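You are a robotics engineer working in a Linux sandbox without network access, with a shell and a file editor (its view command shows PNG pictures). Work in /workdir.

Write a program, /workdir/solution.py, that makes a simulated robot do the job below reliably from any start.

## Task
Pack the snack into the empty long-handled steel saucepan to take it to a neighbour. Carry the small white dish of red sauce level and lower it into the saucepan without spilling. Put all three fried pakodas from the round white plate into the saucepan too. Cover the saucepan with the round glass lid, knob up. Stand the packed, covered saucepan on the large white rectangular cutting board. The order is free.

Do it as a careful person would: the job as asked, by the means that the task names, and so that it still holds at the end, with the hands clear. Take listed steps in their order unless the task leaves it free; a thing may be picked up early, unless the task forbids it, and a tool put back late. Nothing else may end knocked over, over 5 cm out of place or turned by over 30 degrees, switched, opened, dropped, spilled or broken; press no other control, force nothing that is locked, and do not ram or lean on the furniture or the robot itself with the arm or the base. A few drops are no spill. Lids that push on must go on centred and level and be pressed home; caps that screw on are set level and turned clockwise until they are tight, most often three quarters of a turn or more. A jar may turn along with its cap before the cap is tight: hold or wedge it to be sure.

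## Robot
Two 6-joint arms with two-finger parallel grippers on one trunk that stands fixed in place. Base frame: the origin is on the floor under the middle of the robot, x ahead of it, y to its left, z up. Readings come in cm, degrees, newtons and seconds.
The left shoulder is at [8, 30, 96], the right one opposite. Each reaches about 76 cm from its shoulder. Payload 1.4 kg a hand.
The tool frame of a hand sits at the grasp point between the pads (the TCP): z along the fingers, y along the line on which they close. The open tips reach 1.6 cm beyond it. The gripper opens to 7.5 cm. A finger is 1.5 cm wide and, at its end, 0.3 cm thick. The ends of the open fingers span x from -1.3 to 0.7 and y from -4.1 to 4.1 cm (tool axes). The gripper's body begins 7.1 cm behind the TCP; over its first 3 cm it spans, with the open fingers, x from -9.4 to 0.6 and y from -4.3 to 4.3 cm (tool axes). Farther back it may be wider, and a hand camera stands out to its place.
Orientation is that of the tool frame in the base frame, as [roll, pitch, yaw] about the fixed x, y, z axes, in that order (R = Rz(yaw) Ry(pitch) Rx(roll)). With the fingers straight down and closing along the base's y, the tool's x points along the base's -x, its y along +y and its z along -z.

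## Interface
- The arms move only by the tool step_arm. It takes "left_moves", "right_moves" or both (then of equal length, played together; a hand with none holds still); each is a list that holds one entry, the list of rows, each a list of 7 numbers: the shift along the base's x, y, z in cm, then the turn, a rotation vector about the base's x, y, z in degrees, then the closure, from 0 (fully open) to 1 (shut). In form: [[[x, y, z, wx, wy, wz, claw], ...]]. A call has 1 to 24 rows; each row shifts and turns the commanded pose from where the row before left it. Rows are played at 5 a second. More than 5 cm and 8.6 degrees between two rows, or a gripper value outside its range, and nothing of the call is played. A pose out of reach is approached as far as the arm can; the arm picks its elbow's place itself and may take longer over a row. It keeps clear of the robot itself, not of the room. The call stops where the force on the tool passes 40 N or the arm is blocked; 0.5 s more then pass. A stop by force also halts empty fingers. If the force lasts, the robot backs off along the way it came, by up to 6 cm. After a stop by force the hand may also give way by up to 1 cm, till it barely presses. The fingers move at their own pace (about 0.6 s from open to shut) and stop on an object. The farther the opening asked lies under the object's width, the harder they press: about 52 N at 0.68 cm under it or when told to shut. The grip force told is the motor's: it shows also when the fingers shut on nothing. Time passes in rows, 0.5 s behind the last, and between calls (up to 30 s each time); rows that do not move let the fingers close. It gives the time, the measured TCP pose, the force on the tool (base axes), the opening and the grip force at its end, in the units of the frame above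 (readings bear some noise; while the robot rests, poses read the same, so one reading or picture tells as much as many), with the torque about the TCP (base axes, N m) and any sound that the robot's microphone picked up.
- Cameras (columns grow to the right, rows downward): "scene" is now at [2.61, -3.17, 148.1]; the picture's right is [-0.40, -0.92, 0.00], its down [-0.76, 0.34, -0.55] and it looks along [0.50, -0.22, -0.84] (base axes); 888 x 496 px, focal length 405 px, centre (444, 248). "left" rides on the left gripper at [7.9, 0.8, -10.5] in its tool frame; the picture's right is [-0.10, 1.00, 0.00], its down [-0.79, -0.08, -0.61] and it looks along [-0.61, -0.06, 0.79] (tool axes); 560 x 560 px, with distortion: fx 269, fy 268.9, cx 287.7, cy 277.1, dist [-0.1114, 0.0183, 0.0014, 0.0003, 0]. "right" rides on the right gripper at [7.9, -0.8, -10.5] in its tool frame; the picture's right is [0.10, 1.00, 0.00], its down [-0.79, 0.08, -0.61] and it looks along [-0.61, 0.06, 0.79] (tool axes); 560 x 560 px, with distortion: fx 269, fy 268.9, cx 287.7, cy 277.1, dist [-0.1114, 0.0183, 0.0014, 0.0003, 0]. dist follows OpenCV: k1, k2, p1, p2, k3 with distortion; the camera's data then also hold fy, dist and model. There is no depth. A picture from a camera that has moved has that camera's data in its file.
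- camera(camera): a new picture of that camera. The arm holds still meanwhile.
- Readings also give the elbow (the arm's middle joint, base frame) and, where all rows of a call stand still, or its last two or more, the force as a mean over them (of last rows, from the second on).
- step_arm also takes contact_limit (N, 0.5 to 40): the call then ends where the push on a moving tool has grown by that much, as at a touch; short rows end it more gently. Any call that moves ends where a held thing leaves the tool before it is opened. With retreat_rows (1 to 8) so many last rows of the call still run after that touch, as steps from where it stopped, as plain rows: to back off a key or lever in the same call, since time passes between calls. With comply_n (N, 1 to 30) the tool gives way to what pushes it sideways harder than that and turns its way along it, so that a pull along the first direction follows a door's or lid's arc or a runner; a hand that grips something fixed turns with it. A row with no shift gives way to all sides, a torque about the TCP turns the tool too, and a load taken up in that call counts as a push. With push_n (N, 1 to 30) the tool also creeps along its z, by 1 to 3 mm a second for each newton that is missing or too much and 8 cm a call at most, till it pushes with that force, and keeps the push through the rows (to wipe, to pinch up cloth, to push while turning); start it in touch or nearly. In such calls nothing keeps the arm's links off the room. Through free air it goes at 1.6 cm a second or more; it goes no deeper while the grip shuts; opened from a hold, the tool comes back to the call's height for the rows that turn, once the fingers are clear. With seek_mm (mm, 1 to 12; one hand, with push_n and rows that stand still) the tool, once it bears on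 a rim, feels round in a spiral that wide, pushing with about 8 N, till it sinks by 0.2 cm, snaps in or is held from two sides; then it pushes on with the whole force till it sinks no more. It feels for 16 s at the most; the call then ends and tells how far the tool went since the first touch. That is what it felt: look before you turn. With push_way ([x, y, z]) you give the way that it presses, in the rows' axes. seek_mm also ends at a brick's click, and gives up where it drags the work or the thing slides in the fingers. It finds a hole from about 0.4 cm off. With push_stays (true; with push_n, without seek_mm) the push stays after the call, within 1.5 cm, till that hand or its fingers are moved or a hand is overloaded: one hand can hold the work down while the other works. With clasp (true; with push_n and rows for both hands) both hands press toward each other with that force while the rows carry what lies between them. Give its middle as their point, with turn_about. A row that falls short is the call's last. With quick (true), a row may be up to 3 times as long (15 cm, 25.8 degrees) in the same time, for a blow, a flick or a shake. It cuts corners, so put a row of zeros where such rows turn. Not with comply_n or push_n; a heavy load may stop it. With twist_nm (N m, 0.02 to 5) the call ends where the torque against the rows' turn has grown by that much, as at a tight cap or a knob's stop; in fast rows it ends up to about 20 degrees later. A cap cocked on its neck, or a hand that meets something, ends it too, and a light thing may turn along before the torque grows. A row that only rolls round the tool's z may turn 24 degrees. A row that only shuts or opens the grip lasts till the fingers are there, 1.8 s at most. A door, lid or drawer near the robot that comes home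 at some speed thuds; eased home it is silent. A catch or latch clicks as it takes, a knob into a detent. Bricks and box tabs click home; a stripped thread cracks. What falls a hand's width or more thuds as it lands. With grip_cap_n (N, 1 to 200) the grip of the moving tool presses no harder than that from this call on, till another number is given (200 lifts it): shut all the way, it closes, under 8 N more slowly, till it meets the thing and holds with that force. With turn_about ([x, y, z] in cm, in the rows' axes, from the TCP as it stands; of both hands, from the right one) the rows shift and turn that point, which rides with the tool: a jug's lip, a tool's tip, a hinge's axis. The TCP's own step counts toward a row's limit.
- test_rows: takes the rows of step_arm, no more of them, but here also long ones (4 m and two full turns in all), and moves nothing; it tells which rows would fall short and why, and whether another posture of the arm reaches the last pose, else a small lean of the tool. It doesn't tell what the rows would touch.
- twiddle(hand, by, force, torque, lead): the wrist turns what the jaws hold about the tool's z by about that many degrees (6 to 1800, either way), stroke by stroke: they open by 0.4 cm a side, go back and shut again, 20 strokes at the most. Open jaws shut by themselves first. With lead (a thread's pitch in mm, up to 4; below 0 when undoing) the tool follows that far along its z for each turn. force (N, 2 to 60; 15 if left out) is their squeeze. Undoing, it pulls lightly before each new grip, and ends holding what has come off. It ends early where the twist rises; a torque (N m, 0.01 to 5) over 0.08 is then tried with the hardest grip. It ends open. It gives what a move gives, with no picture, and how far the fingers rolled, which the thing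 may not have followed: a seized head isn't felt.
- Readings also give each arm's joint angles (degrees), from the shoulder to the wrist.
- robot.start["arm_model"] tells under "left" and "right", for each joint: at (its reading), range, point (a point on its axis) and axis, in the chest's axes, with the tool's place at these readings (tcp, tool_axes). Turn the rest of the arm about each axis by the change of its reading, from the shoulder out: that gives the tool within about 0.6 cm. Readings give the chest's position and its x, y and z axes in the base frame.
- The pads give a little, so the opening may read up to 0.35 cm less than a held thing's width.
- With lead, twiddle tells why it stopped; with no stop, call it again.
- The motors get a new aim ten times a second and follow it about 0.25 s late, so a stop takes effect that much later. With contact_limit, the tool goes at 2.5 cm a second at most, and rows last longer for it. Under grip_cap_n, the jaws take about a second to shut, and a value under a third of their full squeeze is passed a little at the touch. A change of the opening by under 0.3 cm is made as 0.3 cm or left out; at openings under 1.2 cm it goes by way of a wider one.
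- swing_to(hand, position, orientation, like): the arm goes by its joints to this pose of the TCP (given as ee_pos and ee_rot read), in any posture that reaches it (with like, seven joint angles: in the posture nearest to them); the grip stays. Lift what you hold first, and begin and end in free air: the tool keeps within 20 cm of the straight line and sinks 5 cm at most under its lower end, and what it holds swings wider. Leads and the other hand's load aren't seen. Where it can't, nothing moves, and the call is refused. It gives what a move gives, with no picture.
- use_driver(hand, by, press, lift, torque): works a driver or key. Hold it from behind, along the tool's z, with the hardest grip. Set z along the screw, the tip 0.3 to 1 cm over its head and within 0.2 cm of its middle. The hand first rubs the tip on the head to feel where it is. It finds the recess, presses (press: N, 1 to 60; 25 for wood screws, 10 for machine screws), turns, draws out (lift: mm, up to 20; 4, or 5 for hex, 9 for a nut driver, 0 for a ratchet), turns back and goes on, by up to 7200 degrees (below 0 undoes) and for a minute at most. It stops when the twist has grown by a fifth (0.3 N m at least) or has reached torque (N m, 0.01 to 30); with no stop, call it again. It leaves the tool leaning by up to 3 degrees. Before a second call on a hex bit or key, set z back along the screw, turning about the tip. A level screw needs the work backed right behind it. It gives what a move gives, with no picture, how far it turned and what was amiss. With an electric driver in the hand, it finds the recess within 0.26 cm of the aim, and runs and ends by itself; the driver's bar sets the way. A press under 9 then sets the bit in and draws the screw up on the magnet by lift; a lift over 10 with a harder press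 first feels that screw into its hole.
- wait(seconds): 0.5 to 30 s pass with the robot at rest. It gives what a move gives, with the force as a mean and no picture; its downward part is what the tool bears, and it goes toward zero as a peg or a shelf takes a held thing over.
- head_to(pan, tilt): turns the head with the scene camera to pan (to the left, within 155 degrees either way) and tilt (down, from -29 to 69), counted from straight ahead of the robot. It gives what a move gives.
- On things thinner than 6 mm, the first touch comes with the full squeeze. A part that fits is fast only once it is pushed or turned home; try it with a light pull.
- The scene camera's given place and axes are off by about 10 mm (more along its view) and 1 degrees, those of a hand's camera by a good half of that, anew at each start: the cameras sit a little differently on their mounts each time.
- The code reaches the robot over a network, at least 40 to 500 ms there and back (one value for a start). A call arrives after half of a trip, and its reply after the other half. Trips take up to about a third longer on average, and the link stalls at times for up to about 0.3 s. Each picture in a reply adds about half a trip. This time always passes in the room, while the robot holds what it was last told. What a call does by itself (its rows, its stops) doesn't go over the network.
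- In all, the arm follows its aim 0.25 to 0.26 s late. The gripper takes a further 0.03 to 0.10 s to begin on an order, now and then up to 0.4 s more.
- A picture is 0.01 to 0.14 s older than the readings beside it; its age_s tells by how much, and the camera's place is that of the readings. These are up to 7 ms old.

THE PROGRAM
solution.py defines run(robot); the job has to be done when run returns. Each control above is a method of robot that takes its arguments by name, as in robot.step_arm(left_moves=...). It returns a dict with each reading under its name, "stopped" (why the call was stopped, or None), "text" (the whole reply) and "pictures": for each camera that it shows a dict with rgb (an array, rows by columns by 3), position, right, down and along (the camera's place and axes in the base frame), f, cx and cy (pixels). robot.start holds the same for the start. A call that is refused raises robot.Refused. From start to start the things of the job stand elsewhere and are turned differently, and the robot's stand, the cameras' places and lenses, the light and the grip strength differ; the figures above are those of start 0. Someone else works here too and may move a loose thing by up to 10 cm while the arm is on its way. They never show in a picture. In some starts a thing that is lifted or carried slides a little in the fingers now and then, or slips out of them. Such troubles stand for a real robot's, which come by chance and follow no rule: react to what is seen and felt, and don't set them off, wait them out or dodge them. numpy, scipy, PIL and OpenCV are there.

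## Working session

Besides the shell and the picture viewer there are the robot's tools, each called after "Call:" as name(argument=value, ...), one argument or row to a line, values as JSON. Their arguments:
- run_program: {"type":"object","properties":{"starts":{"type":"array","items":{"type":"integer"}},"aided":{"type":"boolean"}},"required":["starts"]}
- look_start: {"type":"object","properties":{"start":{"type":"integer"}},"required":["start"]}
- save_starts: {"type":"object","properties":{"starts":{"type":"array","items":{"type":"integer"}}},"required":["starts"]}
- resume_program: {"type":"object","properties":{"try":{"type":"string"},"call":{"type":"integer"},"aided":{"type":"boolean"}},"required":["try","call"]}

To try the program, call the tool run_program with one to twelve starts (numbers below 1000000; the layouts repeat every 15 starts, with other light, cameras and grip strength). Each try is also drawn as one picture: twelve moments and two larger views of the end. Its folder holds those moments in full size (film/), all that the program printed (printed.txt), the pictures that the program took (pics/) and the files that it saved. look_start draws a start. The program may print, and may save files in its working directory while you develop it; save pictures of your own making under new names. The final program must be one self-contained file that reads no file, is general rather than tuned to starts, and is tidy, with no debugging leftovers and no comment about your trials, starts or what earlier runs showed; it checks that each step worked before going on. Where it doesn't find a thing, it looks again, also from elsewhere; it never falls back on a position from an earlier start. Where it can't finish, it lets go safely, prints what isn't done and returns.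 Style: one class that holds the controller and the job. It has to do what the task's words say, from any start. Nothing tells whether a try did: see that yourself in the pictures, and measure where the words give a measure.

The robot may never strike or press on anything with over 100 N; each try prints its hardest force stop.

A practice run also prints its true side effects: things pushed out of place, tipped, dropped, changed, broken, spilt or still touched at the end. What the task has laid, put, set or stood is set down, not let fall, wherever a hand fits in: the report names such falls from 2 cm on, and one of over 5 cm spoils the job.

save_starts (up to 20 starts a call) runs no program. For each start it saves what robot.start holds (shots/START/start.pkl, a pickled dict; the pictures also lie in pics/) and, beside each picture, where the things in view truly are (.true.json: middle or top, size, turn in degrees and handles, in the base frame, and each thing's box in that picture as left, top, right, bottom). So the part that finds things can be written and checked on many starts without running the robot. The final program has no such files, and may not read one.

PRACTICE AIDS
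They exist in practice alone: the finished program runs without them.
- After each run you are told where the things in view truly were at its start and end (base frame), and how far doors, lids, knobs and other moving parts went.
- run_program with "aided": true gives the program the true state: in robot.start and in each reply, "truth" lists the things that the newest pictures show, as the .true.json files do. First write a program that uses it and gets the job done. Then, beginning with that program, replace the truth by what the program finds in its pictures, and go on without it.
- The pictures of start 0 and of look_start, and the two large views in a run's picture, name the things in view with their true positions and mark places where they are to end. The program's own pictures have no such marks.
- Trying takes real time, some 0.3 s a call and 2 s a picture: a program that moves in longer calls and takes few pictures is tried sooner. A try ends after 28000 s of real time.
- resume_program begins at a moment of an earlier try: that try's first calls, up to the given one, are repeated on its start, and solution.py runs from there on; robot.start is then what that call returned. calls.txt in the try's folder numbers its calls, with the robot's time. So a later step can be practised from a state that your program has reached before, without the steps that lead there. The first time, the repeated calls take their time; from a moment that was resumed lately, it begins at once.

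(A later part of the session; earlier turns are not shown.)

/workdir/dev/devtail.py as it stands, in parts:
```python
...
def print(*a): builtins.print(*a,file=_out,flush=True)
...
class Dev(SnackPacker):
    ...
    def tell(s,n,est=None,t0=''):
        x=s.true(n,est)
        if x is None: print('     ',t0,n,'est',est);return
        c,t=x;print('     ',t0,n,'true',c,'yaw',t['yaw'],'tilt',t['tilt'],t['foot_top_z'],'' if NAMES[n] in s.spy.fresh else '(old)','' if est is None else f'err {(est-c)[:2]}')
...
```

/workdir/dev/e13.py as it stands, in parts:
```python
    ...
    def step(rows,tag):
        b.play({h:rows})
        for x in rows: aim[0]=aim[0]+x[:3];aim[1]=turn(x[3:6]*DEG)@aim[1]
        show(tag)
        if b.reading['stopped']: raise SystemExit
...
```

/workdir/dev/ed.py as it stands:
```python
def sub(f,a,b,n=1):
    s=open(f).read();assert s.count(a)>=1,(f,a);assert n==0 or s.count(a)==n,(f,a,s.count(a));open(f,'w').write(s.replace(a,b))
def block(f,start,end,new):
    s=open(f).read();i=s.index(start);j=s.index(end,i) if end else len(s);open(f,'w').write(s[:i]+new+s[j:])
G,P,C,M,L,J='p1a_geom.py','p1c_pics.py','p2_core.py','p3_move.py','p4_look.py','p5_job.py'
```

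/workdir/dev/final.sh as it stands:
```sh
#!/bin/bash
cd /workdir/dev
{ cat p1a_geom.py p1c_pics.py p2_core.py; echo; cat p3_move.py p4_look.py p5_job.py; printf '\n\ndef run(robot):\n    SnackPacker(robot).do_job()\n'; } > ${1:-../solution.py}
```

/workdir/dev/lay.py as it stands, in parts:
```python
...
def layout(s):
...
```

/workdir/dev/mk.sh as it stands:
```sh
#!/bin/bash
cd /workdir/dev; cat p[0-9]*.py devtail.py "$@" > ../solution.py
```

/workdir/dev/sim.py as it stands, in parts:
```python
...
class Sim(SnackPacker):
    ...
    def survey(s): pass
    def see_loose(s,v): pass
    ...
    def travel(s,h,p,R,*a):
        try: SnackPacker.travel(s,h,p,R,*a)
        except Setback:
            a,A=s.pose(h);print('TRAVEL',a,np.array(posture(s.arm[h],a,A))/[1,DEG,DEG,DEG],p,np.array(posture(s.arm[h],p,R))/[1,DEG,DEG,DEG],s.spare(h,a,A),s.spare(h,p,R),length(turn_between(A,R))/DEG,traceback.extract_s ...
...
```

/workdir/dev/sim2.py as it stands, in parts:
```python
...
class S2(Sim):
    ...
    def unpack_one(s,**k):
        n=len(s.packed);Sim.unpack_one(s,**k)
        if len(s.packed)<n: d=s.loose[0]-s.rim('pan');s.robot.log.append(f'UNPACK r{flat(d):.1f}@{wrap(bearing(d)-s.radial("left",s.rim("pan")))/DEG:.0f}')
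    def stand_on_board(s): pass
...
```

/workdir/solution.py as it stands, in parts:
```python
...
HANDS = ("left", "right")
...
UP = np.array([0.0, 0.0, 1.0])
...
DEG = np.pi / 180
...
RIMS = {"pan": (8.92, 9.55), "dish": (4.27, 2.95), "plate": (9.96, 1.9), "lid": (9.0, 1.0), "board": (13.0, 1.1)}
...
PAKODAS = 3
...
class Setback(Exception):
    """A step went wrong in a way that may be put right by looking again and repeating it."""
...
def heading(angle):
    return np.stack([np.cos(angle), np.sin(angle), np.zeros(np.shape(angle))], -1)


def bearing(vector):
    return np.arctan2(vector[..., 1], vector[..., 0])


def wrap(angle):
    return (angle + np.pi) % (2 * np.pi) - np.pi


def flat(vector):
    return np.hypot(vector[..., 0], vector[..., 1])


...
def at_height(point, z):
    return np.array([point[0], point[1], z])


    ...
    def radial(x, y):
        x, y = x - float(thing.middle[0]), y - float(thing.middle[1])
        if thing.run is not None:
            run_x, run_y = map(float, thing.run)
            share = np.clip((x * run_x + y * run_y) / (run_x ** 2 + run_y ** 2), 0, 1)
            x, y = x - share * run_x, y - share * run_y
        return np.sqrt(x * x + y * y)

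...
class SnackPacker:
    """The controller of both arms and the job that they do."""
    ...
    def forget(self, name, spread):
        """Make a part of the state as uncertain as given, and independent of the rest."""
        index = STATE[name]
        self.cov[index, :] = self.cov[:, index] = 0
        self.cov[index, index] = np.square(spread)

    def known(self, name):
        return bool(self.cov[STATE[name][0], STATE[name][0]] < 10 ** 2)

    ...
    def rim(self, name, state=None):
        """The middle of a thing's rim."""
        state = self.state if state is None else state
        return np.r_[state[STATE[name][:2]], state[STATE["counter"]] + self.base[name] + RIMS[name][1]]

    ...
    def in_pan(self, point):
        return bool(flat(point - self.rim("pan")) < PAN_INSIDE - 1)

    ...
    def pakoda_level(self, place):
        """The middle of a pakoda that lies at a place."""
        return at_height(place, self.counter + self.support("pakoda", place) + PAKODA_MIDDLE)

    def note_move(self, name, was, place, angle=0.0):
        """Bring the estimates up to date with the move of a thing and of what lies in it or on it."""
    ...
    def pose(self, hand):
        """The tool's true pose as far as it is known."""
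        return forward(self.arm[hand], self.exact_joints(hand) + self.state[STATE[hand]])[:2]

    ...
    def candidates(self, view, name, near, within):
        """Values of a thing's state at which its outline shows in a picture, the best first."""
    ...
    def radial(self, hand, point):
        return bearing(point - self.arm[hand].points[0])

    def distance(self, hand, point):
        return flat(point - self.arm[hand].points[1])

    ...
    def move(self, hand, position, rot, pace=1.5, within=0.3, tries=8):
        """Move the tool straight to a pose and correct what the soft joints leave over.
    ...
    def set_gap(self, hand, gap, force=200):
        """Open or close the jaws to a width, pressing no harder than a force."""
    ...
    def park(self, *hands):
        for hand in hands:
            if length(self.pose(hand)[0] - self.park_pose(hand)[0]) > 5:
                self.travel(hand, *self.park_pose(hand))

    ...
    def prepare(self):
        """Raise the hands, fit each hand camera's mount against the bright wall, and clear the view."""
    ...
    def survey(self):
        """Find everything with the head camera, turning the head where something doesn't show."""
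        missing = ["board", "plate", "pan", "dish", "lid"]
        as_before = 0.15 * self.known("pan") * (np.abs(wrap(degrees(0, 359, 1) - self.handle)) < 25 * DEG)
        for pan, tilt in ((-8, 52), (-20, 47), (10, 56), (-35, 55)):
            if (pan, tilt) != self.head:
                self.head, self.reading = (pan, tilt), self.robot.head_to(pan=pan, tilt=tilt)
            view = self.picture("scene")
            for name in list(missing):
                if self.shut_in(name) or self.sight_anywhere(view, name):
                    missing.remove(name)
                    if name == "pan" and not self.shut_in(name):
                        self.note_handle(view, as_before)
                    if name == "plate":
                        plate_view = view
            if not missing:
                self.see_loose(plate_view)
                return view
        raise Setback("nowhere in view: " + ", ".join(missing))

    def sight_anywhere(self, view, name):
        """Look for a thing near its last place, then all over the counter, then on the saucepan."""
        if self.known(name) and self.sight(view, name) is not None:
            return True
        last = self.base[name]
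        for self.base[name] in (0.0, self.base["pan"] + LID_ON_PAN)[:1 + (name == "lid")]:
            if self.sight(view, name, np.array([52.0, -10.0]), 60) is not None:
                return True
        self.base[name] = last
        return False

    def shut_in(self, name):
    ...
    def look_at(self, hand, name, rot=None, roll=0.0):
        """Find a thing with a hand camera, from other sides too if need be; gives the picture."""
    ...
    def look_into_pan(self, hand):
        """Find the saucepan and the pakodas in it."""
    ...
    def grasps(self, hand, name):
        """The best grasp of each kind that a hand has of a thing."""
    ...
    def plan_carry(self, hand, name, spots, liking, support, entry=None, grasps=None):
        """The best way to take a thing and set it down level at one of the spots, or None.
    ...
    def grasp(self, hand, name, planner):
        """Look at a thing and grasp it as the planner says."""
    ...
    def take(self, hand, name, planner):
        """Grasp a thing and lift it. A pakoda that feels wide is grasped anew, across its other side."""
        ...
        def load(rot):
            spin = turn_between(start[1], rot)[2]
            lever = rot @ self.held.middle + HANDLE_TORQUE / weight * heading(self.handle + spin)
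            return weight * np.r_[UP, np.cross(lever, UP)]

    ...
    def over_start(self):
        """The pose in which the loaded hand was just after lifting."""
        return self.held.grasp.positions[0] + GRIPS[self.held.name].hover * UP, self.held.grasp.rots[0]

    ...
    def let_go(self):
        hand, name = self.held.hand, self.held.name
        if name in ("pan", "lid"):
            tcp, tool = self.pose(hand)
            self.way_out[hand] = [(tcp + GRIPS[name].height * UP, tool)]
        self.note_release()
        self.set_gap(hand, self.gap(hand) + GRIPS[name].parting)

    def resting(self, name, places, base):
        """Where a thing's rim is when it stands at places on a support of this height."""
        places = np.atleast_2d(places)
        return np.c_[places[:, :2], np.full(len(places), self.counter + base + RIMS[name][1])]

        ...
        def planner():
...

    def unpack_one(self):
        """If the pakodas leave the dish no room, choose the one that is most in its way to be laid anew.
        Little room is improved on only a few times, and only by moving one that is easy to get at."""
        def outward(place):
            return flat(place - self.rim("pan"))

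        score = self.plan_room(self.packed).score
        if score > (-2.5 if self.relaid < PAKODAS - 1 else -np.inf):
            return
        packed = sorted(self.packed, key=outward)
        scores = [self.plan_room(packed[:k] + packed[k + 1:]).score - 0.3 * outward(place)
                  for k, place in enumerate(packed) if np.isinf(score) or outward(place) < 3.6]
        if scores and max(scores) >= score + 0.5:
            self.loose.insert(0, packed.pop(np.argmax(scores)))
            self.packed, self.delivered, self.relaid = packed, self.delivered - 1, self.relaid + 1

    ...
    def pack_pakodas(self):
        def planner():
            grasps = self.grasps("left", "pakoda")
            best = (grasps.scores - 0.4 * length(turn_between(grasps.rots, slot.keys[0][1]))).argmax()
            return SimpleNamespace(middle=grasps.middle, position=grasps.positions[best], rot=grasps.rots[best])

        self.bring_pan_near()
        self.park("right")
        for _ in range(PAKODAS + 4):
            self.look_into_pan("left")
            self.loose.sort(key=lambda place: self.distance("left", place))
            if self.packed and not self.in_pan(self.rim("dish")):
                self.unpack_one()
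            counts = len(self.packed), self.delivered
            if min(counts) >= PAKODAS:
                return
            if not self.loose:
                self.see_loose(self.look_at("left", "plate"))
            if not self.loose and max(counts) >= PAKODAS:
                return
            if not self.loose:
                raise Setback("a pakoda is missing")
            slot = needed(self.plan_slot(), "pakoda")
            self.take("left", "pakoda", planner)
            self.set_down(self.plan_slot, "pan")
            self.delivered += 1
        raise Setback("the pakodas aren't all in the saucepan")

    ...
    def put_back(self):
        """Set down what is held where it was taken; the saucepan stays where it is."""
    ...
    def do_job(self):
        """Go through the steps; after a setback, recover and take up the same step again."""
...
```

```bash
cd /workdir/dev; mkdir -p bak7; cp p[0-9]*.py bak7/; cat > e.py <<'E'
from ed import *
sub(L,'''            if not missing:
                self.see_loose(plate_view)
                return view
        raise Setback("nowhere in view: " + ", ".join(missing))
''','''            if not missing:
                break
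        if missing == ["dish"] and self.known("dish"):
            self.sight_sauce(plate_view)
        elif missing:
            raise Setback("nowhere in view: " + ", ".join(missing))
        self.see_loose(plate_view)
        return view

    def sight_sauce(self, view):
        """Tell a hand camera where to look for a dish that the head can't make out: at any sauce
        that shows near its last place, as when it has tipped, or else at that place."""
        for pool in self.candidates(view, "dish", self.rim("dish"), 20.0)[:1]:
            self.note_move("dish", self.rim("dish"), at_height(pool, self.counter))
        self.forget("dish", 1.0)
''')
sub(J,'''    def unpack_one(self):
''','''    def unpack_fallen(self, laid):
        """Choose the pakoda that has fallen into the saucepan, beside those laid there, to be laid anew."""
        apart = [min((flat(place - other) for other in laid), default=0) for place in self.packed]
        self.loose.insert(0, self.packed.pop(np.argmax(apart)))
        self.relaid += 1

    def unpack_one(self):
''')
sub(J,'''            self.look_into_pan("left")
            self.loose.sort(key=lambda place: self.distance("left", place))
            if self.packed and not self.in_pan(self.rim("dish")):
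                self.unpack_one()
''','''            laid = self.packed[:self.delivered]
            self.look_into_pan("left")
            self.loose.sort(key=lambda place: self.distance("left", place))
            if self.delivered < len(self.packed) <= PAKODAS - len(self.loose) and self.relaid < PAKODAS - 1:
                self.unpack_fallen(laid)
            elif self.packed and not self.in_pan(self.rim("dish")):
                self.unpack_one()
''')
E
python e.py; ./final.sh; cat > t_sau.py <<'E'
import json
exec(open('../solution.py').read());import pickle
np.set_printoptions(precision=2,suppress=True)
class R:
    start=pickle.load(open('../shots/4/start.pkl','rb'));Refused=ValueError
    def __init__(s,names): s.names=names;s.k=0
    def head_to(s,**k): return s.start
    def camera(s,camera):
        n=s.names[min(s.k,len(s.names)-1)];s.k+=1;f=f'../runs/030_start79/pics/{n}_scene'
        p=json.load(open(f+'.json'));p['rgb']=cv2.imread(f+'.png')[...,::-1];return dict(pictures=dict(scene=p))
r=R([220,238,240,242,244]);b=SnackPacker(r);b.survey();print({n:b.rim(n) for n in RIMS},b.loose)
b.survey();print({n:b.rim(n) for n in RIMS},b.loose,r.k)
E
python t_sau.py
cat > sim4.py <<'E'
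import sys;ARGS=sys.argv[1:];__name__='x'
exec(open('sim.py').read())
class S2(Sim):
    def set_down(s,planner,target=None):
        if s.held.name=='pakoda':
            s.n+=1
            if s.n in s.bad:
                s.travel('left',*planner().keys[0]);s.held=None;s.loose.pop(0)
                for _ in range(100):
                    place=s.rim('pan')+6.2*np.sqrt(s.rng.uniform())*heading(s.rng.uniform(0,7))
                    if all(flat(place-p)>3.2 for p in s.packed): break
                s.packed.append(s.pakoda_level(place));d=place-s.rim('pan');s.robot.log.append(f'FALL{s.n} r{flat(d):.1f}@{wrap(bearing(d)-s.radial("left",s.rim("pan")))/DEG:.0f}')
                s.set_gap('left',3);raise Setback('slip')
        Sim.set_down(s,planner,target)
    def recover(s):
        s.put_back();s.park(*HANDS);s.extra=[p for p in s.loose if s.in_pan(p)];s.loose=[p for p in s.loose if not s.in_pan(p)]
    def see_pakodas(s,v,known,*a):
        e,s.extra=s.extra,[];return e+known
    def attempt(s,step,*a):
        try: step(*a);return True
        except Setback as e: s.robot.log.append(f'SB({e})');return False
    def unpack_fallen(s,laid):
        Sim.unpack_fallen(s,laid);d=s.loose[0]-s.rim('pan');s.robot.log.append(f'RELAY r{flat(d):.1f}')
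    def unpack_one(s,**k):
        n=len(s.packed);Sim.unpack_one(s,**k)
        if len(s.packed)<n: d=s.loose[0]-s.rim('pan');s.robot.log.append(f'UNPACK r{flat(d):.1f}')
    def stand_on_board(s): pass
    def cover(s): pass
for seed in eval(ARGS[0]):
    k=seed%15;l=lay.layout(k);b=S2(l);b.rng=np.random.default_rng(seed);b.n=0;b.bad=[(1,),(2,),(3,)][seed%3];b.extra=[]
    try: b.do_job()
    except Exception: traceback.print_exc()
    print(seed,*[x.replace('\n  ','') for x in b.robot.log if any(w in x for w in('FALL','RELAY','UNPACK','SB(','MISS'))],flush=True)
E
export OMP_NUM_THREADS=1; (timeout 400 python sim4.py "range(0,7)" > s1.txt 2>&1 &); timeout 400 python sim4.py "range(7,14)" > s2.txt 2>&1; sleep 20; cat s1.txt s2.txt | cut -c1-220
```

```text
{'pan': array([37.93, -6.54, 96.3 ]), 'dish': array([50.55,  2.53, 89.7 ]), 'plate': array([46.68, 15.59, 88.65]), 'lid': array([ 39.51, -45.38,  87.75]), 'board': array([ 67.13, -30.93,  87.85])} []
{'pan': array([37.88, -6.55, 96.29]), 'dish': array([51.72,  3.52, 89.69]), 'plate': array([46.56, 15.89, 88.64]), 'lid': array([ 39.46, -45.4 ,  87.74]), 'board': array([ 67.05, -30.93,  87.84])} [] 5
The job is done.
0 FALL1 r4.9@146 SB(slip) RELAY r4.9 SB(the left hand can't get at the pakoda) RELAY r4.9 SB(the left hand can't get at the pakoda)
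The job is done.
1 FALL2 r4.4@62 SB(slip) RELAY r4.4
The job is done.
2 FALL3 r4.8@-36 SB(slip) RELAY r4.8
The job is done.
3 FALL1 r1.8@135 SB(slip) RELAY r1.8
The job is done.
4 FALL2 r6.1@80 SB(slip) RELAY r6.1
The job is done.
5 FALL3 r5.6@3 SB(slip) RELAY r5.6 SB(the left hand can't get at the pakoda) RELAY r5.6 SB(the left hand can't get at the pakoda)
TRAVEL [26.47  2.02 98.9 ] [44.75  3.28 -2.2   6.89] [37.73 -1.79 92.72] [50.56  9.48 -2.62  0.85] 0.694432504018536 -0.5463491379161012 0.01265606611601845 grasp
TRAVEL [26.47  2.02 98.9 ] [44.75  3.28 -2.2   6.89] [37.73 -1.79 92.72] [50.56  9.48 -2.62  0.85] 0.6944325038997918 -0.5463491379161012 0.012656066166890474 grasp
The job is done.
6 FALL1 r4.5@-177 SB(slip) RELAY r4.5 SB(the left hand has no free way) RELAY r4.5 SB(the left hand has no free way)
The job is done.
7 FALL2 r4.9@40 SB(slip) RELAY r4.9
The job is done.
8 FALL3 r3.5@73 SB(slip) RELAY r3.5
The job is done.
9 FALL1 r5.8@153 SB(slip) RELAY r5.8 SB(the left hand can't get at the pakoda) RELAY r5.8 SB(the left hand can't get at the pakoda)
The job is done.
10 FALL2 r6.1@118 SB(slip) RELAY r6.1
The job is done.
11 FALL3 r4.8@43 SB(slip) RELAY r4.8
The job is done.
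12 FALL1 r3.1@60 SB(slip) RELAY r3.1
The job is done.
13 FALL2 r5.8@21 SB(slip) RELAY r5.8 SB(the left hand can't get at the pakoda) RELAY r5.8 SB(the left hand can't get at the pakoda)
```

```bash
cd /workdir/dev; cat > e17.py <<'E'
class End(BaseException): pass
def main(b):
    b.prepare();b.survey();h='left';rng=np.random.default_rng(int(abs(b.state[19])*1e5))
    for name,roll in (('plate',-60),('plate',60),('pan',0)): b.look_at(h,name,roll=roll*DEG)
    b.park(h)
    if b.rim('dish')[0]<59.5:
        home=b.rim('dish').copy()
        def planner():
            g=b.grasps(h,'dish');k=g.scores.argmax()
            return SimpleNamespace(middle=g.middle,position=g.positions[k],rot=g.rots[k])
        def back(): return b.plan_carry(h,'dish',b.resting('dish',home,0),np.zeros((1,1)),('plate',))
        for radius in (rng.uniform(11.6,12.4),rng.uniform(10.2,11.4)):
            b.take(h,'dish',planner);p,R=b.over_start()
            spot=b.rim('plate')+radius*heading(bearing(home-b.rim('plate')));print('TEST radius',radius)
            b.move(h,p+at_height(spot-b.held.grasp.middle,0.3),R,pace=1.0);b.way_out[h]=[(b.pose(h)[0]+3*UP,R)];b.let_go()
            for k in range(3):
                try:
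                    b.recover();b.tell('dish',b.rim('dish'),'SURVEY');b.take(h,'dish',back);b.set_down(back,None);print('TEST OK');break
                except Setback as e: print('SB',e)
            else: return
            if b.reading['time_s']>190: break
        return
    orig=Dev.set_down;b.count=0
    def set_down(planner,target=None):
        b.count+=1
        if b.count==1:
            p,R=planner().keys[0];b.travel(h,p+rng.uniform(-1.5,1.5,3)*[1,1,0],R);b.let_go();raise Setback('TEST drop')
        orig(b,planner,target);print('TEST laid',b.delivered,b.relaid);b.look_into_pan(h);raise End
    b.set_down=set_down
    b.prepare=b.calibrate=lambda:None
    try: b.do_job()
    except End: b.park(h)
E
./mk.sh e17.py; cd ..; python -m py_compile solution.py
```

```text
(no output)
```

Call:
run_program(
  starts=[4,6,19,21,34,0,1,2,3,5,8,9],
  aided=true,
)

```text
start 4: the program ran to its end; ended at 121 s after 68 calls; force stops 0; side effects: none; picture: runs/033_start4/film.png
truly, at the start (base frame, cm): dip dish middle [57.0, -1.0, 88.5], turned -90.0 degrees; saucepan middle [50.3, -10.0, 91.9], turned 0.0 degrees; pakoda middle [44.0, 20.3, 88.9], turned -90.0 degrees; pakoda middle [44.0, 12.3, 88.8], turned -90.0 degrees; pakoda middle [50.5, 16.3, 88.9], turned -90.0 degrees; saucepan lid middle [39.6, -44.8, 89.9], turned 26.0 degrees; board top [67.0, -30.1, 88.1], turned -90.0 degrees; side plate middle [46.5, 16.3, 88.0], turned -90.0 degrees
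truly, at the end (base frame, cm): dip dish middle [53.1, 6.0, 89.4], turned -97.0 degrees; saucepan middle [50.3, -10.0, 91.9], turned 0.0 degrees; pakoda middle [44.0, 20.3, 88.9], turned -90.0 degrees; pakoda middle [44.0, 12.3, 88.8], turned -90.0 degrees; pakoda middle [50.5, 16.4, 88.9], turned -90.0 degrees; saucepan lid middle [39.6, -44.8, 89.9], turned 26.0 degrees; board top [67.0, -30.1, 88.1], turned -90.0 degrees; side plate middle [46.5, 16.4, 88.0], turned -90.0 degrees; kitchen scale tare button middle [78.4, -9.4, 88.9], slid to -0.0 (shut 0.0, open 0.2); bottle of washing-up liquid middle [84.0, 20.0, 99.4], turned -90.0 degrees; lid middle [84.0, 20.0, 110.9], turned -90.0 degrees; top drawer middle [55.2, -22.0, 75.2], slid to 0.0 (shut 0.0, open 47.5); kitchen scale middle [87.0, -3.9, 87.9], turned -90.0 degrees; plastic board middle [67.0, -30.1, 87.5], turned -90.0 degrees
truly, parts that move: top drawer slides from 0 (shut) to 475 (open) mm: 0 at the start, 0 to 0 on the way, 0 at the end; kitchen scale tare button slides from 0 (shut) to 2 (open) mm: -0 at the start, -0 to -0 on the way, -0 at the end; second drawer slides from 0 (shut) to 475 (open) mm: 0 at the start, 0 to 0 on the way, 0 at the end

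start 6: the program ran to its end; ended at 141 s after 81 calls; force stops 0; side effects: none; picture: runs/033_start6/film.png
truly, at the start (base frame, cm): dip dish middle [57.0, -1.0, 88.5], turned -90.0 degrees; saucepan middle [50.3, -10.0, 91.9], turned 0.0 degrees; pakoda middle [44.0, 20.3, 88.9], turned -90.0 degrees; pakoda middle [44.0, 12.3, 88.8], turned -90.0 degrees; pakoda middle [50.5, 16.3, 88.9], turned -90.0 degrees; saucepan lid middle [41.7, -55.3, 89.9], turned 13.0 degrees; board top [67.0, -30.1, 88.1], turned -90.0 degrees; side plate middle [46.5, 16.3, 88.0], turned -90.0 degrees; top drawer middle [55.2, -22.0, 75.2], slid to 0.0 (shut 0.0, open 47.5); plastic board middle [67.0, -30.1, 87.5], turned -90.0 degrees; second drawer middle [55.2, -22.0, 61.4], slid to 0.0 (shut 0.0, open 47.5)
truly, at the end (base frame, cm): dip dish middle [52.5, 6.3, 89.5], turned -101.0 degrees; saucepan middle [50.3, -10.0, 91.9], turned 0.0 degrees; pakoda middle [44.0, 20.3, 88.9], turned -90.0 degrees; pakoda middle [44.0, 12.3, 88.8], turned -90.0 degrees; pakoda middle [50.5, 16.3, 88.9], turned -90.0 degrees; saucepan lid middle [41.7, -55.3, 89.9], turned 13.0 degrees; board top [67.0, -30.1, 88.1], turned -90.0 degrees; side plate middle [46.5, 16.4, 88.0], turned -90.0 degrees; kitchen scale tare button middle [78.4, -9.4, 88.9], slid to -0.0 (shut 0.0, open 0.2); bottle of washing-up liquid middle [84.0, 20.0, 99.4], turned -90.0 degrees; lid middle [84.0, 20.0, 110.9], turned -90.0 degrees; kitchen scale middle [87.0, -3.9, 87.9], turned -90.0 degrees; top drawer middle [55.2, -22.0, 75.2], slid to 0.0 (shut 0.0, open 47.5); plastic board middle [67.0, -30.1, 87.5], turned -90.0 degrees
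truly, parts that move: top drawer slides from 0 (shut) to 475 (open) mm: 0 at the start, 0 to 0 on the way, 0 at the end; second drawer slides from 0 (shut) to 475 (open) mm: 0 at the start, 0 to 0 on the way, 0 at the end; kitchen scale tare button slides from 0 (shut) to 2 (open) mm: -0 at the start, -0 to -0 on the way, -0 at the end

start 19: the program ran to its end; ended at 117 s after 63 calls; force stops 0; side effects: none; picture: runs/033_start19/film.png
truly, at the start (base frame, cm): dip dish middle [57.0, -1.0, 88.5], turned -90.0 degrees; saucepan middle [50.3, -10.0, 91.9], turned 0.0 degrees; pakoda middle [44.0, 20.3, 88.9], turned -90.0 degrees; pakoda middle [44.0, 12.3, 88.8], turned -90.0 degrees; pakoda middle [50.5, 16.3, 88.9], turned -90.0 degrees; saucepan lid middle [39.6, -44.8, 89.9], turned 26.0 degrees; board top [67.0, -30.1, 88.1], turned -90.0 degrees; side plate middle [46.5, 16.3, 88.0], turned -90.0 degrees
truly, at the end (base frame, cm): dip dish middle [52.6, 6.0, 89.5], turned -102.0 degrees; saucepan middle [50.3, -10.0, 91.9], turned 0.0 degrees; pakoda middle [44.0, 20.3, 88.9], turned -90.0 degrees; pakoda middle [44.0, 12.3, 88.8], turned -90.0 degrees; pakoda middle [50.5, 16.3, 88.9], turned -90.0 degrees; saucepan lid middle [39.6, -44.8, 89.9], turned 26.0 degrees; board top [67.0, -30.1, 88.1], turned -90.0 degrees; side plate middle [46.5, 16.3, 88.0], turned -90.0 degrees; kitchen scale tare button middle [78.4, -9.4, 88.9], slid to -0.0 (shut 0.0, open 0.2); bottle of washing-up liquid middle [84.0, 20.0, 99.4], turned -90.0 degrees; lid middle [84.0, 20.0, 110.9], turned -90.0 degrees; top drawer middle [55.2, -22.0, 75.2], slid to 0.0 (shut 0.0, open 47.5); kitchen scale middle [87.0, -3.9, 87.9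], turned -90.0 degrees; plastic board middle [67.0, -30.1, 87.5], turned -90.0 degrees
truly, parts that move: top drawer slides from 0 (shut) to 475 (open) mm: 0 at the start, 0 to 0 on the way, 0 at the end; kitchen scale tare button slides from 0 (shut) to 2 (open) mm: -0 at the start, -0 to -0 on the way, -0 at the end; second drawer slides from 0 (shut) to 475 (open) mm: 0 at the start, 0 to 0 on the way, 0 at the end

start 21: the program ran to its end; ended at 132 s after 65 calls; force stops 0; side effects: none; picture: runs/033_start21/film.png
truly, at the start (base frame, cm): dip dish middle [57.0, -1.0, 88.5], turned -90.0 degrees; saucepan middle [50.3, -10.0, 91.9], turned 0.0 degrees; pakoda middle [44.0, 20.3, 88.9], turned -90.0 degrees; pakoda middle [44.0, 12.3, 88.8], turned -90.0 degrees; pakoda middle [50.5, 16.3, 88.9], turned -90.0 degrees; saucepan lid middle [41.7, -55.3, 89.9], turned 13.0 degrees; board top [67.0, -30.1, 88.1], turned -90.0 degrees; side plate middle [46.5, 16.3, 88.0], turned -90.0 degrees; top drawer middle [55.2, -22.0, 75.2], slid to 0.0 (shut 0.0, open 47.5); plastic board middle [67.0, -30.1, 87.5], turned -90.0 degrees; second drawer middle [55.2, -22.0, 61.4], slid to 0.0 (shut 0.0, open 47.5)
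truly, at the end (base frame, cm): dip dish middle [52.7, 6.0, 89.5], turned -100.0 degrees; saucepan middle [50.3, -10.0, 91.9], turned 0.0 degrees; pakoda middle [44.0, 20.3, 88.9], turned -90.0 degrees; pakoda middle [44.0, 12.3, 88.8], turned -90.0 degrees; pakoda middle [50.5, 16.4, 88.9], turned -90.0 degrees; saucepan lid middle [41.7, -55.3, 89.9], turned 13.0 degrees; board top [67.0, -30.1, 88.1], turned -90.0 degrees; side plate middle [46.5, 16.3, 88.0], turned -90.0 degrees; kitchen scale tare button middle [78.4, -9.4, 88.9], slid to -0.0 (shut 0.0, open 0.2); bottle of washing-up liquid middle [84.0, 20.0, 99.4], turned -90.0 degrees; lid middle [84.0, 20.0, 110.9], turned -90.0 degrees; top drawer middle [55.2, -22.0, 75.2], slid to 0.0 (shut 0.0, open 47.5); kitchen scale middle [87.0, -3.9, 87.9], turned -90.0 degrees; plastic board middle [67.0, -30.1, 87.5], turned -90.0 degrees
truly, parts that move: top drawer slides from 0 (shut) to 475 (open) mm: 0 at the start, 0 to 0 on the way, 0 at the end; second drawer slides from 0 (shut) to 475 (open) mm: 0 at the start, 0 to 0 on the way, 0 at the end; kitchen scale tare button slides from 0 (shut) to 2 (open) mm: -0 at the start, -0 to -0 on the way, -0 at the end

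start 34: the program ran to its end; ended at 130 s after 79 calls; force stops 0; side effects: none; picture: runs/033_start34/film.png
truly, at the start (base frame, cm): dip dish middle [57.0, -1.0, 88.5], turned -90.0 degrees; saucepan middle [50.3, -10.0, 91.9], turned 0.0 degrees; pakoda middle [44.0, 20.3, 88.9], turned -90.0 degrees; pakoda middle [44.0, 12.3, 88.8], turned -90.0 degrees; pakoda middle [50.5, 16.3, 88.9], turned -90.0 degrees; saucepan lid middle [39.6, -44.8, 89.9], turned 26.0 degrees; board top [67.0, -30.1, 88.1], turned -90.0 degrees; side plate middle [46.5, 16.3, 88.0], turned -90.0 degrees
truly, at the end (base frame, cm): dip dish middle [52.6, 6.3, 89.5], turned -96.0 degrees; saucepan middle [50.3, -10.0, 91.9], turned 0.0 degrees; pakoda middle [44.0, 20.3, 88.9], turned -90.0 degrees; pakoda middle [44.0, 12.3, 88.8], turned -90.0 degrees; pakoda middle [50.5, 16.3, 88.9], turned -90.0 degrees; saucepan lid middle [39.6, -44.8, 89.9], turned 26.0 degrees; board top [67.0, -30.1, 88.1], turned -90.0 degrees; side plate middle [46.5, 16.4, 88.0], turned -90.0 degrees; kitchen scale tare button middle [78.4, -9.4, 88.9], slid to -0.0 (shut 0.0, open 0.2); bottle of washing-up liquid middle [84.0, 20.0, 99.4], turned -90.0 degrees; lid middle [84.0, 20.0, 110.9], turned -90.0 degrees; kitchen scale middle [87.0, -3.9, 87.9], turned -90.0 degrees; top drawer middle [55.2, -22.0, 75.2], slid to 0.0 (shut 0.0, open 47.5); plastic board middle [67.0, -30.1, 87.5], turned -90.0 degrees
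truly, parts that move: top drawer slides from 0 (shut) to 475 (open) mm: 0 at the start, 0 to 0 on the way, 0 at the end; kitchen scale tare button slides from 0 (shut) to 2 (open) mm: -0 at the start, -0 to -0 on the way, -0 at the end; second drawer slides from 0 (shut) to 475 (open) mm: 0 at the start, 0 to 0 on the way, 0 at the end

start 0: the program crashed; ended at 286 s after 146 calls; force stops 0; side effects: pakoda was dropped, not set down; pakoda was let fall 11 cm into its place; picture: runs/033_start0/film.png
truly, at the start (base frame, cm): dip dish middle [62.0, 4.0, 88.5], turned -90.0 degrees; saucepan middle [37.2, -6.0, 91.9], turned 172.0 degrees; pakoda middle [49.0, 25.3, 88.9], turned -90.0 degrees; pakoda middle [49.0, 17.3, 88.8], turned -90.0 degrees; pakoda middle [55.5, 21.3, 88.9], turned -90.0 degrees; saucepan lid middle [45.6, -46.4, 89.9], turned -20.0 degrees; board top [72.0, -25.1, 88.1], turned -90.0 degrees; side plate middle [51.5, 21.3, 88.0], turned -90.0 degrees; top drawer middle [60.2, -17.0, 75.2], slid to 0.0 (shut 0.0, open 47.5); plastic board middle [72.0, -25.1, 87.5], turned -90.0 degrees; second drawer middle [60.2, -17.0, 61.4], slid to 0.0 (shut 0.0, open 47.5)
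truly, at the end (base frame, cm): dip dish middle [62.0, 4.0, 88.5], turned -90.0 degrees; saucepan middle [38.2, -5.6, 91.9], turned -155.0 degrees; pakoda middle [47.9, 2.7, 88.8], turned -116.0 degrees; pakoda middle [42.8, 2.5, 88.7], turned 148.0 degrees; pakoda middle [55.5, 21.3, 88.9], turned -90.0 degrees; saucepan lid middle [45.6, -46.4, 89.9], turned -20.0 degrees; board top [72.0, -25.1, 88.1], turned -90.0 degrees
truly, parts that move: top drawer slides from 0 (shut) to 475 (open) mm: 0 at the start, 0 to 0 on the way, 0 at the end; second drawer slides from 0 (shut) to 475 (open) mm: 0 at the start, 0 to 0 on the way, 0 at the end; kitchen scale tare button slides from 0 (shut) to 2 (open) mm: -0 at the start, -0 to -0 on the way, -0 at the end
Traceback (most recent call last):
  File "solution.py", line 1938, in run
    print('END',b.reading['time_s'],'calls',b.spy.calls,'pics',len(b.spy.log),'cpu',time.process_time()-t);b.save()
                                                                                                           ~~~~~~^^
  File "solution.py", line 1932, in save
    pickle.dump(dict(start=s.spy.start,log=s.spy.log,moves=s.spy.moves,wall=s.spy.wall,mount=s.mount,end={k:v for k,v in vars(s).items() if k not in('robot','spy')}),open('log.pkl','wb'))
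    ~~~~~~~~~~~^^^^^^^^^^^^^^^^^^^^^^^^^^^^^^^^^^^^^^^^^^^^^^^^^^^^^^^^^^^^^^^^^^^^^^^^^^^^^^^^^^^^^^^^^^^^^^^^^^^^^^^^^^^^^^^^^^^^^^^^^^^^^^^^^^^^^^^^^^^^^^^^^^^^^^^^^^^^^^^^^^^^^^^^^^^^
AttributeError: Can't get local object 'main.<locals>.set_down'

start 1: the program crashed; ended at 263 s after 134 calls; force stops 0; side effects: pakoda was dropped, not set down; pakoda was let fall 11 cm into its place; picture: runs/033_start1/film.png
truly, at the start (base frame, cm): dip dish middle [62.0, -1.0, 88.5], turned -90.0 degrees; saucepan middle [37.7, -16.5, 91.9], turned -175.0 degrees; pakoda middle [49.0, 20.3, 88.9], turned -90.0 degrees; pakoda middle [49.0, 12.3, 88.8], turned -90.0 degrees; pakoda middle [55.5, 16.3, 88.9], turned -90.0 degrees; saucepan lid middle [44.5, -49.5, 89.9], turned 65.0 degrees; board top [72.0, -30.1, 88.1], turned -90.0 degrees; side plate middle [51.5, 16.3, 88.0], turned -90.0 degrees; top drawer middle [60.2, -22.0, 75.2], slid to 0.0 (shut 0.0, open 47.5); second drawer middle [60.2, -22.0, 61.4], slid to 0.0 (shut 0.0, open 47.5); plastic board middle [72.0, -30.1, 87.5], turned -90.0 degrees
truly, at the end (base frame, cm): dip dish middle [62.0, -1.0, 88.5], turned -90.0 degrees; saucepan middle [36.7, -7.1, 91.9], turned -156.0 degrees; pakoda middle [38.1, -4.5, 88.6], turned -85.0 degrees; pakoda middle [41.0, -8.1, 88.4], turned 24.0 degrees; pakoda middle [55.4, 16.3, 88.9], turned -90.0 degrees; saucepan lid middle [44.5, -49.5, 89.9], turned 65.0 degrees; board top [72.0, -30.1, 88.1], turned -90.0 degrees
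truly, parts that move: top drawer slides from 0 (shut) to 475 (open) mm: 0 at the start, 0 to 0 on the way, 0 at the end; second drawer slides from 0 (shut) to 475 (open) mm: 0 at the start, 0 to 0 on the way, 0 at the end; kitchen scale tare button slides from 0 (shut) to 2 (open) mm: -0 at the start, -0 to -0 on the way, -0 at the end
Traceback (most recent call last):
  File "solution.py", line 1938, in run
    print('END',b.reading['time_s'],'calls',b.spy.calls,'pics',len(b.spy.log),'cpu',time.process_time()-t);b.save()
                                                                                                           ~~~~~~^^
  File "solution.py", line 1932, in save
    pickle.dump(dict(start=s.spy.start,log=s.spy.log,moves=s.spy.moves,wall=s.spy.wall,mount=s.mount,end={k:v for k,v in vars(s).items() if k not in('robot','spy')}),open('log.pkl','wb'))
    ~~~~~~~~~~~^^^^^^^^^^^^^^^^^^^^^^^^^^^^^^^^^^^^^^^^^^^^^^^^^^^^^^^^^^^^^^^^^^^^^^^^^^^^^^^^^^^^^^^^^^^^^^^^^^^^^^^^^^^^^^^^^^^^^^^^^^^^^^^^^^^^^^^^^^^^^^^^^^^^^^^^^^^^^^^^^^^^^^^^^^^^
AttributeError: Can't get local object 'main.<locals>.set_down'

start 2: the program crashed; ended at 303 s after 134 calls; force stops 0; side effects: none; picture: runs/033_start2/film.png
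truly, at the start (base frame, cm): dip dish middle [67.0, 9.0, 88.5], turned -90.0 degrees; saucepan middle [48.5, -5.3, 91.9], turned -101.0 degrees; pakoda middle [54.0, 30.3, 88.9], turned -90.0 degrees; pakoda middle [54.0, 22.3, 88.8], turned -90.0 degrees; pakoda middle [60.5, 26.3, 88.9], turned -90.0 degrees; saucepan lid middle [51.0, -45.1, 89.9], turned -86.0 degrees; board top [77.0, -20.1, 88.1], turned -90.0 degrees; side plate middle [56.5, 26.3, 88.0], turned -90.0 degrees; top drawer middle [65.2, -12.0, 75.2], slid to 0.0 (shut 0.0, open 47.5); plastic board middle [77.0, -20.1, 87.5], turned -90.0 degrees; second drawer middle [65.2, -12.0, 61.4], slid to 0.0 (shut 0.0, open 47.5)
truly, at the end (base frame, cm): dip dish middle [67.0, 9.0, 88.5], turned -90.0 degrees; saucepan middle [49.0, -1.3, 91.9], turned -99.0 degrees; pakoda middle [43.8, 5.8, 88.6], turned 104.0 degrees; pakoda middle [52.2, 11.3, 88.7], turned 112.0 degrees; pakoda middle [60.5, 26.3, 88.9], turned -90.0 degrees; saucepan lid middle [51.0, -45.1, 89.9], turned -86.0 degrees; board top [77.0, -20.1, 88.1], turned -90.0 degrees
truly, parts that move: top drawer slides from 0 (shut) to 475 (open) mm: 0 at the start, 0 to 0 on the way, 0 at the end; second drawer slides from 0 (shut) to 475 (open) mm: 0 at the start, 0 to 0 on the way, 0 at the end; kitchen scale tare button slides from 0 (shut) to 2 (open) mm: -0 at the start, -0 to -0 on the way, -0 at the end
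Traceback (most recent call last):
  File "solution.py", line 1938, in run
    print('END',b.reading['time_s'],'calls',b.spy.calls,'pics',len(b.spy.log),'cpu',time.process_time()-t);b.save()
                                                                                                           ~~~~~~^^
  File "solution.py", line 1932, in save
    pickle.dump(dict(start=s.spy.start,log=s.spy.log,moves=s.spy.moves,wall=s.spy.wall,mount=s.mount,end={k:v for k,v in vars(s).items() if k not in('robot','spy')}),open('log.pkl','wb'))
    ~~~~~~~~~~~^^^^^^^^^^^^^^^^^^^^^^^^^^^^^^^^^^^^^^^^^^^^^^^^^^^^^^^^^^^^^^^^^^^^^^^^^^^^^^^^^^^^^^^^^^^^^^^^^^^^^^^^^^^^^^^^^^^^^^^^^^^^^^^^^^^^^^^^^^^^^^^^^^^^^^^^^^^^^^^^^^^^^^^^^^^^
AttributeError: Can't get local object 'main.<locals>.set_down'

start 3: the program crashed; ended at 183 s after 90 calls; force stops 0; side effects: pakoda was dropped, not set down; pakoda was let fall 12 cm into its place; picture: runs/033_start3/film.png
truly, at the start (base frame, cm): dip dish middle [62.0, 4.0, 88.5], turned -90.0 degrees; saucepan middle [36.6, -9.9, 91.9], turned -163.0 degrees; pakoda middle [49.0, 25.3, 88.9], turned -90.0 degrees; pakoda middle [49.0, 17.3, 88.8], turned -90.0 degrees; pakoda middle [55.5, 21.3, 88.9], turned -90.0 degrees; saucepan lid middle [44.2, -48.5, 89.9], turned 84.0 degrees; board top [72.0, -25.1, 88.1], turned -90.0 degrees; side plate middle [51.5, 21.3, 88.0], turned -90.0 degrees; top drawer middle [60.2, -17.0, 75.2], slid to 0.0 (shut 0.0, open 47.5); plastic board middle [72.0, -25.1, 87.5], turned -90.0 degrees; second drawer middle [60.2, -17.0, 61.4], slid to 0.0 (shut 0.0, open 47.5)
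truly, at the end (base frame, cm): dip dish middle [62.0, 4.0, 88.5], turned -90.0 degrees; saucepan middle [36.6, -5.6, 91.9], turned -152.0 degrees; pakoda middle [39.2, -5.7, 88.6], turned -25.0 degrees; pakoda middle [39.9, -2.5, 88.7], turned 141.0 degrees; pakoda middle [55.5, 21.3, 88.9], turned -90.0 degrees; saucepan lid middle [44.2, -48.5, 89.9], turned 84.0 degrees; board top [72.0, -25.1, 88.1], turned -90.0 degrees
truly, parts that move: top drawer slides from 0 (shut) to 475 (open) mm: 0 at the start, 0 to 0 on the way, 0 at the end; second drawer slides from 0 (shut) to 475 (open) mm: 0 at the start, 0 to 0 on the way, 0 at the end; kitchen scale tare button slides from 0 (shut) to 2 (open) mm: -0 at the start, -0 to -0 on the way, -0 at the end
Traceback (most recent call last):
  File "solution.py", line 1938, in run
    print('END',b.reading['time_s'],'calls',b.spy.calls,'pics',len(b.spy.log),'cpu',time.process_time()-t);b.save()
                                                                                                           ~~~~~~^^
  File "solution.py", line 1932, in save
    pickle.dump(dict(start=s.spy.start,log=s.spy.log,moves=s.spy.moves,wall=s.spy.wall,mount=s.mount,end={k:v for k,v in vars(s).items() if k not in('robot','spy')}),open('log.pkl','wb'))
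    ~~~~~~~~~~~^^^^^^^^^^^^^^^^^^^^^^^^^^^^^^^^^^^^^^^^^^^^^^^^^^^^^^^^^^^^^^^^^^^^^^^^^^^^^^^^^^^^^^^^^^^^^^^^^^^^^^^^^^^^^^^^^^^^^^^^^^^^^^^^^^^^^^^^^^^^^^^^^^^^^^^^^^^^^^^^^^^^^^^^^^^^
AttributeError: Can't get local object 'main.<locals>.set_down'

start 5: the program crashed; ended at 258 s after 109 calls; force stops 0; side effects: pakoda was dropped, not set down; pakoda was let fall 10 cm into its place; picture: runs/033_start5/film.png
truly, at the start (base frame, cm): dip dish middle [62.0, 4.0, 88.5], turned -90.0 degrees; saucepan middle [55.3, -5.0, 91.9], turned 0.0 degrees; pakoda middle [49.0, 25.3, 88.9], turned -90.0 degrees; pakoda middle [49.0, 17.3, 88.8], turned -90.0 degrees; pakoda middle [55.5, 21.3, 88.9], turned -90.0 degrees; saucepan lid middle [43.8, -36.3, 89.9], turned -167.0 degrees; board top [72.0, -25.1, 88.1], turned -90.0 degrees; side plate middle [51.5, 21.3, 88.0], turned -90.0 degrees; top drawer middle [60.2, -17.0, 75.2], slid to 0.0 (shut 0.0, open 47.5); plastic board middle [72.0, -25.1, 87.5], turned -90.0 degrees; second drawer middle [60.2, -17.0, 61.4], slid to 0.0 (shut 0.0, open 47.5)
truly, at the end (base frame, cm): dip dish middle [62.0, 4.0, 88.5], turned -90.0 degrees; saucepan middle [49.0, -8.2, 91.9], turned -51.0 degrees; pakoda middle [38.9, 1.0, 88.6], turned -65.0 degrees; pakoda middle [39.1, -4.3, 88.7], turned 155.0 degrees; pakoda middle [55.5, 21.3, 88.9], turned -90.0 degrees; saucepan lid middle [43.8, -36.3, 89.9], turned -167.0 degrees; board top [72.0, -25.1, 88.1], turned -90.0 degrees
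truly, parts that move: top drawer slides from 0 (shut) to 475 (open) mm: 0 at the start, 0 to 0 on the way, 0 at the end; second drawer slides from 0 (shut) to 475 (open) mm: 0 at the start, 0 to 0 on the way, 0 at the end; kitchen scale tare button slides from 0 (shut) to 2 (open) mm: -0 at the start, -0 to -0 on the way, -0 at the end
Traceback (most recent call last):
  File "solution.py", line 1938, in run
    print('END',b.reading['time_s'],'calls',b.spy.calls,'pics',len(b.spy.log),'cpu',time.process_time()-t);b.save()
                                                                                                           ~~~~~~^^
  File "solution.py", line 1932, in save
    pickle.dump(dict(start=s.spy.start,log=s.spy.log,moves=s.spy.moves,wall=s.spy.wall,mount=s.mount,end={k:v for k,v in vars(s).items() if k not in('robot','spy')}),open('log.pkl','wb'))
    ~~~~~~~~~~~^^^^^^^^^^^^^^^^^^^^^^^^^^^^^^^^^^^^^^^^^^^^^^^^^^^^^^^^^^^^^^^^^^^^^^^^^^^^^^^^^^^^^^^^^^^^^^^^^^^^^^^^^^^^^^^^^^^^^^^^^^^^^^^^^^^^^^^^^^^^^^^^^^^^^^^^^^^^^^^^^^^^^^^^^^^^
AttributeError: Can't get local object 'main.<locals>.set_down'

start 8: the program crashed; ended at 208 s after 88 calls; force stops 0; side effects: pakoda was dropped, not set down; pakoda was let fall 11 cm into its place; picture: runs/033_start8/film.png
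truly, at the start (base frame, cm): dip dish middle [68.4, 10.1, 88.5], turned -82.0 degrees; saucepan middle [55.3, -5.0, 91.9], turned 0.0 degrees; pakoda middle [49.0, 25.3, 88.9], turned -90.0 degrees; pakoda middle [49.0, 17.3, 88.8], turned -90.0 degrees; pakoda middle [55.5, 21.3, 88.9], turned -90.0 degrees; saucepan lid middle [45.7, -47.8, 89.9], turned 4.0 degrees; board top [72.0, -25.1, 88.1], turned -90.0 degrees; side plate middle [51.5, 21.3, 88.0], turned -90.0 degrees; top drawer middle [60.2, -17.0, 75.2], slid to 0.0 (shut 0.0, open 47.5); plastic board middle [72.0, -25.1, 87.5], turned -90.0 degrees; second drawer middle [60.2, -17.0, 61.4], slid to 0.0 (shut 0.0, open 47.5)
truly, at the end (base frame, cm): dip dish middle [68.4, 10.1, 88.5], turned -82.0 degrees; saucepan middle [51.1, -6.0, 91.9], turned -44.0 degrees; pakoda middle [40.0, 0.7, 88.8], turned -73.0 degrees; pakoda middle [41.3, -4.3, 88.7], turned -159.0 degrees; pakoda middle [55.5, 21.3, 88.9], turned -90.0 degrees; saucepan lid middle [45.7, -47.8, 89.9], turned 4.0 degrees; board top [72.0, -25.1, 88.1], turned -90.0 degrees
truly, parts that move: top drawer slides from 0 (shut) to 475 (open) mm: 0 at the start, 0 to 0 on the way, 0 at the end; second drawer slides from 0 (shut) to 475 (open) mm: 0 at the start, 0 to 0 on the way, 0 at the end; kitchen scale tare button slides from 0 (shut) to 2 (open) mm: -0 at the start, -0 to -0 on the way, -0 at the end
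Traceback (most recent call last):
  File "solution.py", line 1938, in run
    print('END',b.reading['time_s'],'calls',b.spy.calls,'pics',len(b.spy.log),'cpu',time.process_time()-t);b.save()
                                                                                                           ~~~~~~^^
  File "solution.py", line 1932, in save
    pickle.dump(dict(start=s.spy.start,log=s.spy.log,moves=s.spy.moves,wall=s.spy.wall,mount=s.mount,end={k:v for k,v in vars(s).items() if k not in('robot','spy')}),open('log.pkl','wb'))
    ~~~~~~~~~~~^^^^^^^^^^^^^^^^^^^^^^^^^^^^^^^^^^^^^^^^^^^^^^^^^^^^^^^^^^^^^^^^^^^^^^^^^^^^^^^^^^^^^^^^^^^^^^^^^^^^^^^^^^^^^^^^^^^^^^^^^^^^^^^^^^^^^^^^^^^^^^^^^^^^^^^^^^^^^^^^^^^^^^^^^^^^
AttributeError: Can't get local object 'main.<locals>.set_down'

start 9: the program crashed; ended at 303 s after 129 calls; force stops 0; side effects: pakoda was dropped, not set down; pakoda was let fall 11 cm into its place; picture: runs/033_start9/film.png
truly, at the start (base frame, cm): dip dish middle [62.0, 4.0, 88.5], turned -90.0 degrees; saucepan middle [38.2, -8.6, 91.9], turned 178.0 degrees; pakoda middle [49.0, 25.3, 88.9], turned -90.0 degrees; pakoda middle [49.0, 17.3, 88.8], turned -90.0 degrees; pakoda middle [55.5, 21.3, 88.9], turned -90.0 degrees; saucepan lid middle [45.6, -34.1, 89.9], turned -104.0 degrees; board top [72.0, -25.1, 88.1], turned -90.0 degrees; side plate middle [51.5, 21.3, 88.0], turned -90.0 degrees; top drawer middle [60.2, -17.0, 75.2], slid to 0.0 (shut 0.0, open 47.5); plastic board middle [72.0, -25.1, 87.5], turned -90.0 degrees; second drawer middle [60.2, -17.0, 61.4], slid to 0.0 (shut 0.0, open 47.5)
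truly, at the end (base frame, cm): dip dish middle [62.0, 4.0, 88.5], turned -90.0 degrees; saucepan middle [38.3, -4.4, 91.9], turned -156.0 degrees; pakoda middle [51.4, 23.2, 88.9], turned -113.0 degrees; pakoda middle [48.8, 4.6, 88.4], turned 122.0 degrees; pakoda middle [55.5, 21.4, 88.9], turned -90.0 degrees; saucepan lid middle [45.6, -34.1, 89.9], turned -104.0 degrees; board top [72.0, -25.1, 88.1], turned -90.0 degrees
truly, parts that move: top drawer slides from 0 (shut) to 475 (open) mm: 0 at the start, 0 to 0 on the way, 0 at the end; second drawer slides from 0 (shut) to 475 (open) mm: 0 at the start, 0 to 0 on the way, 0 at the end; tap spout turns from 0 (shut) to 60 (open) degrees: 0 at the start, 0 to 0 on the way, 0 at the end; kitchen scale tare button slides from 0 (shut) to 2 (open) mm: -0 at the start, -0 to -0 on the way, -0 at the end
Traceback (most recent call last):
  File "solution.py", line 1938, in run
    print('END',b.reading['time_s'],'calls',b.spy.calls,'pics',len(b.spy.log),'cpu',time.process_time()-t);b.save()
                                                                                                           ~~~~~~^^
  File "solution.py", line 1932, in save
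    pickle.dump(dict(start=s.spy.start,log=s.spy.log,moves=s.spy.moves,wall=s.spy.wall,mount=s.mount,end={k:v for k,v in vars(s).items() if k not in('robot','spy')}),open('log.pkl','wb'))
    ~~~~~~~~~~~^^^^^^^^^^^^^^^^^^^^^^^^^^^^^^^^^^^^^^^^^^^^^^^^^^^^^^^^^^^^^^^^^^^^^^^^^^^^^^^^^^^^^^^^^^^^^^^^^^^^^^^^^^^^^^^^^^^^^^^^^^^^^^^^^^^^^^^^^^^^^^^^^^^^^^^^^^^^^^^^^^^^^^^^^^^^
AttributeError: Can't get local object 'main.<locals>.set_down'
```

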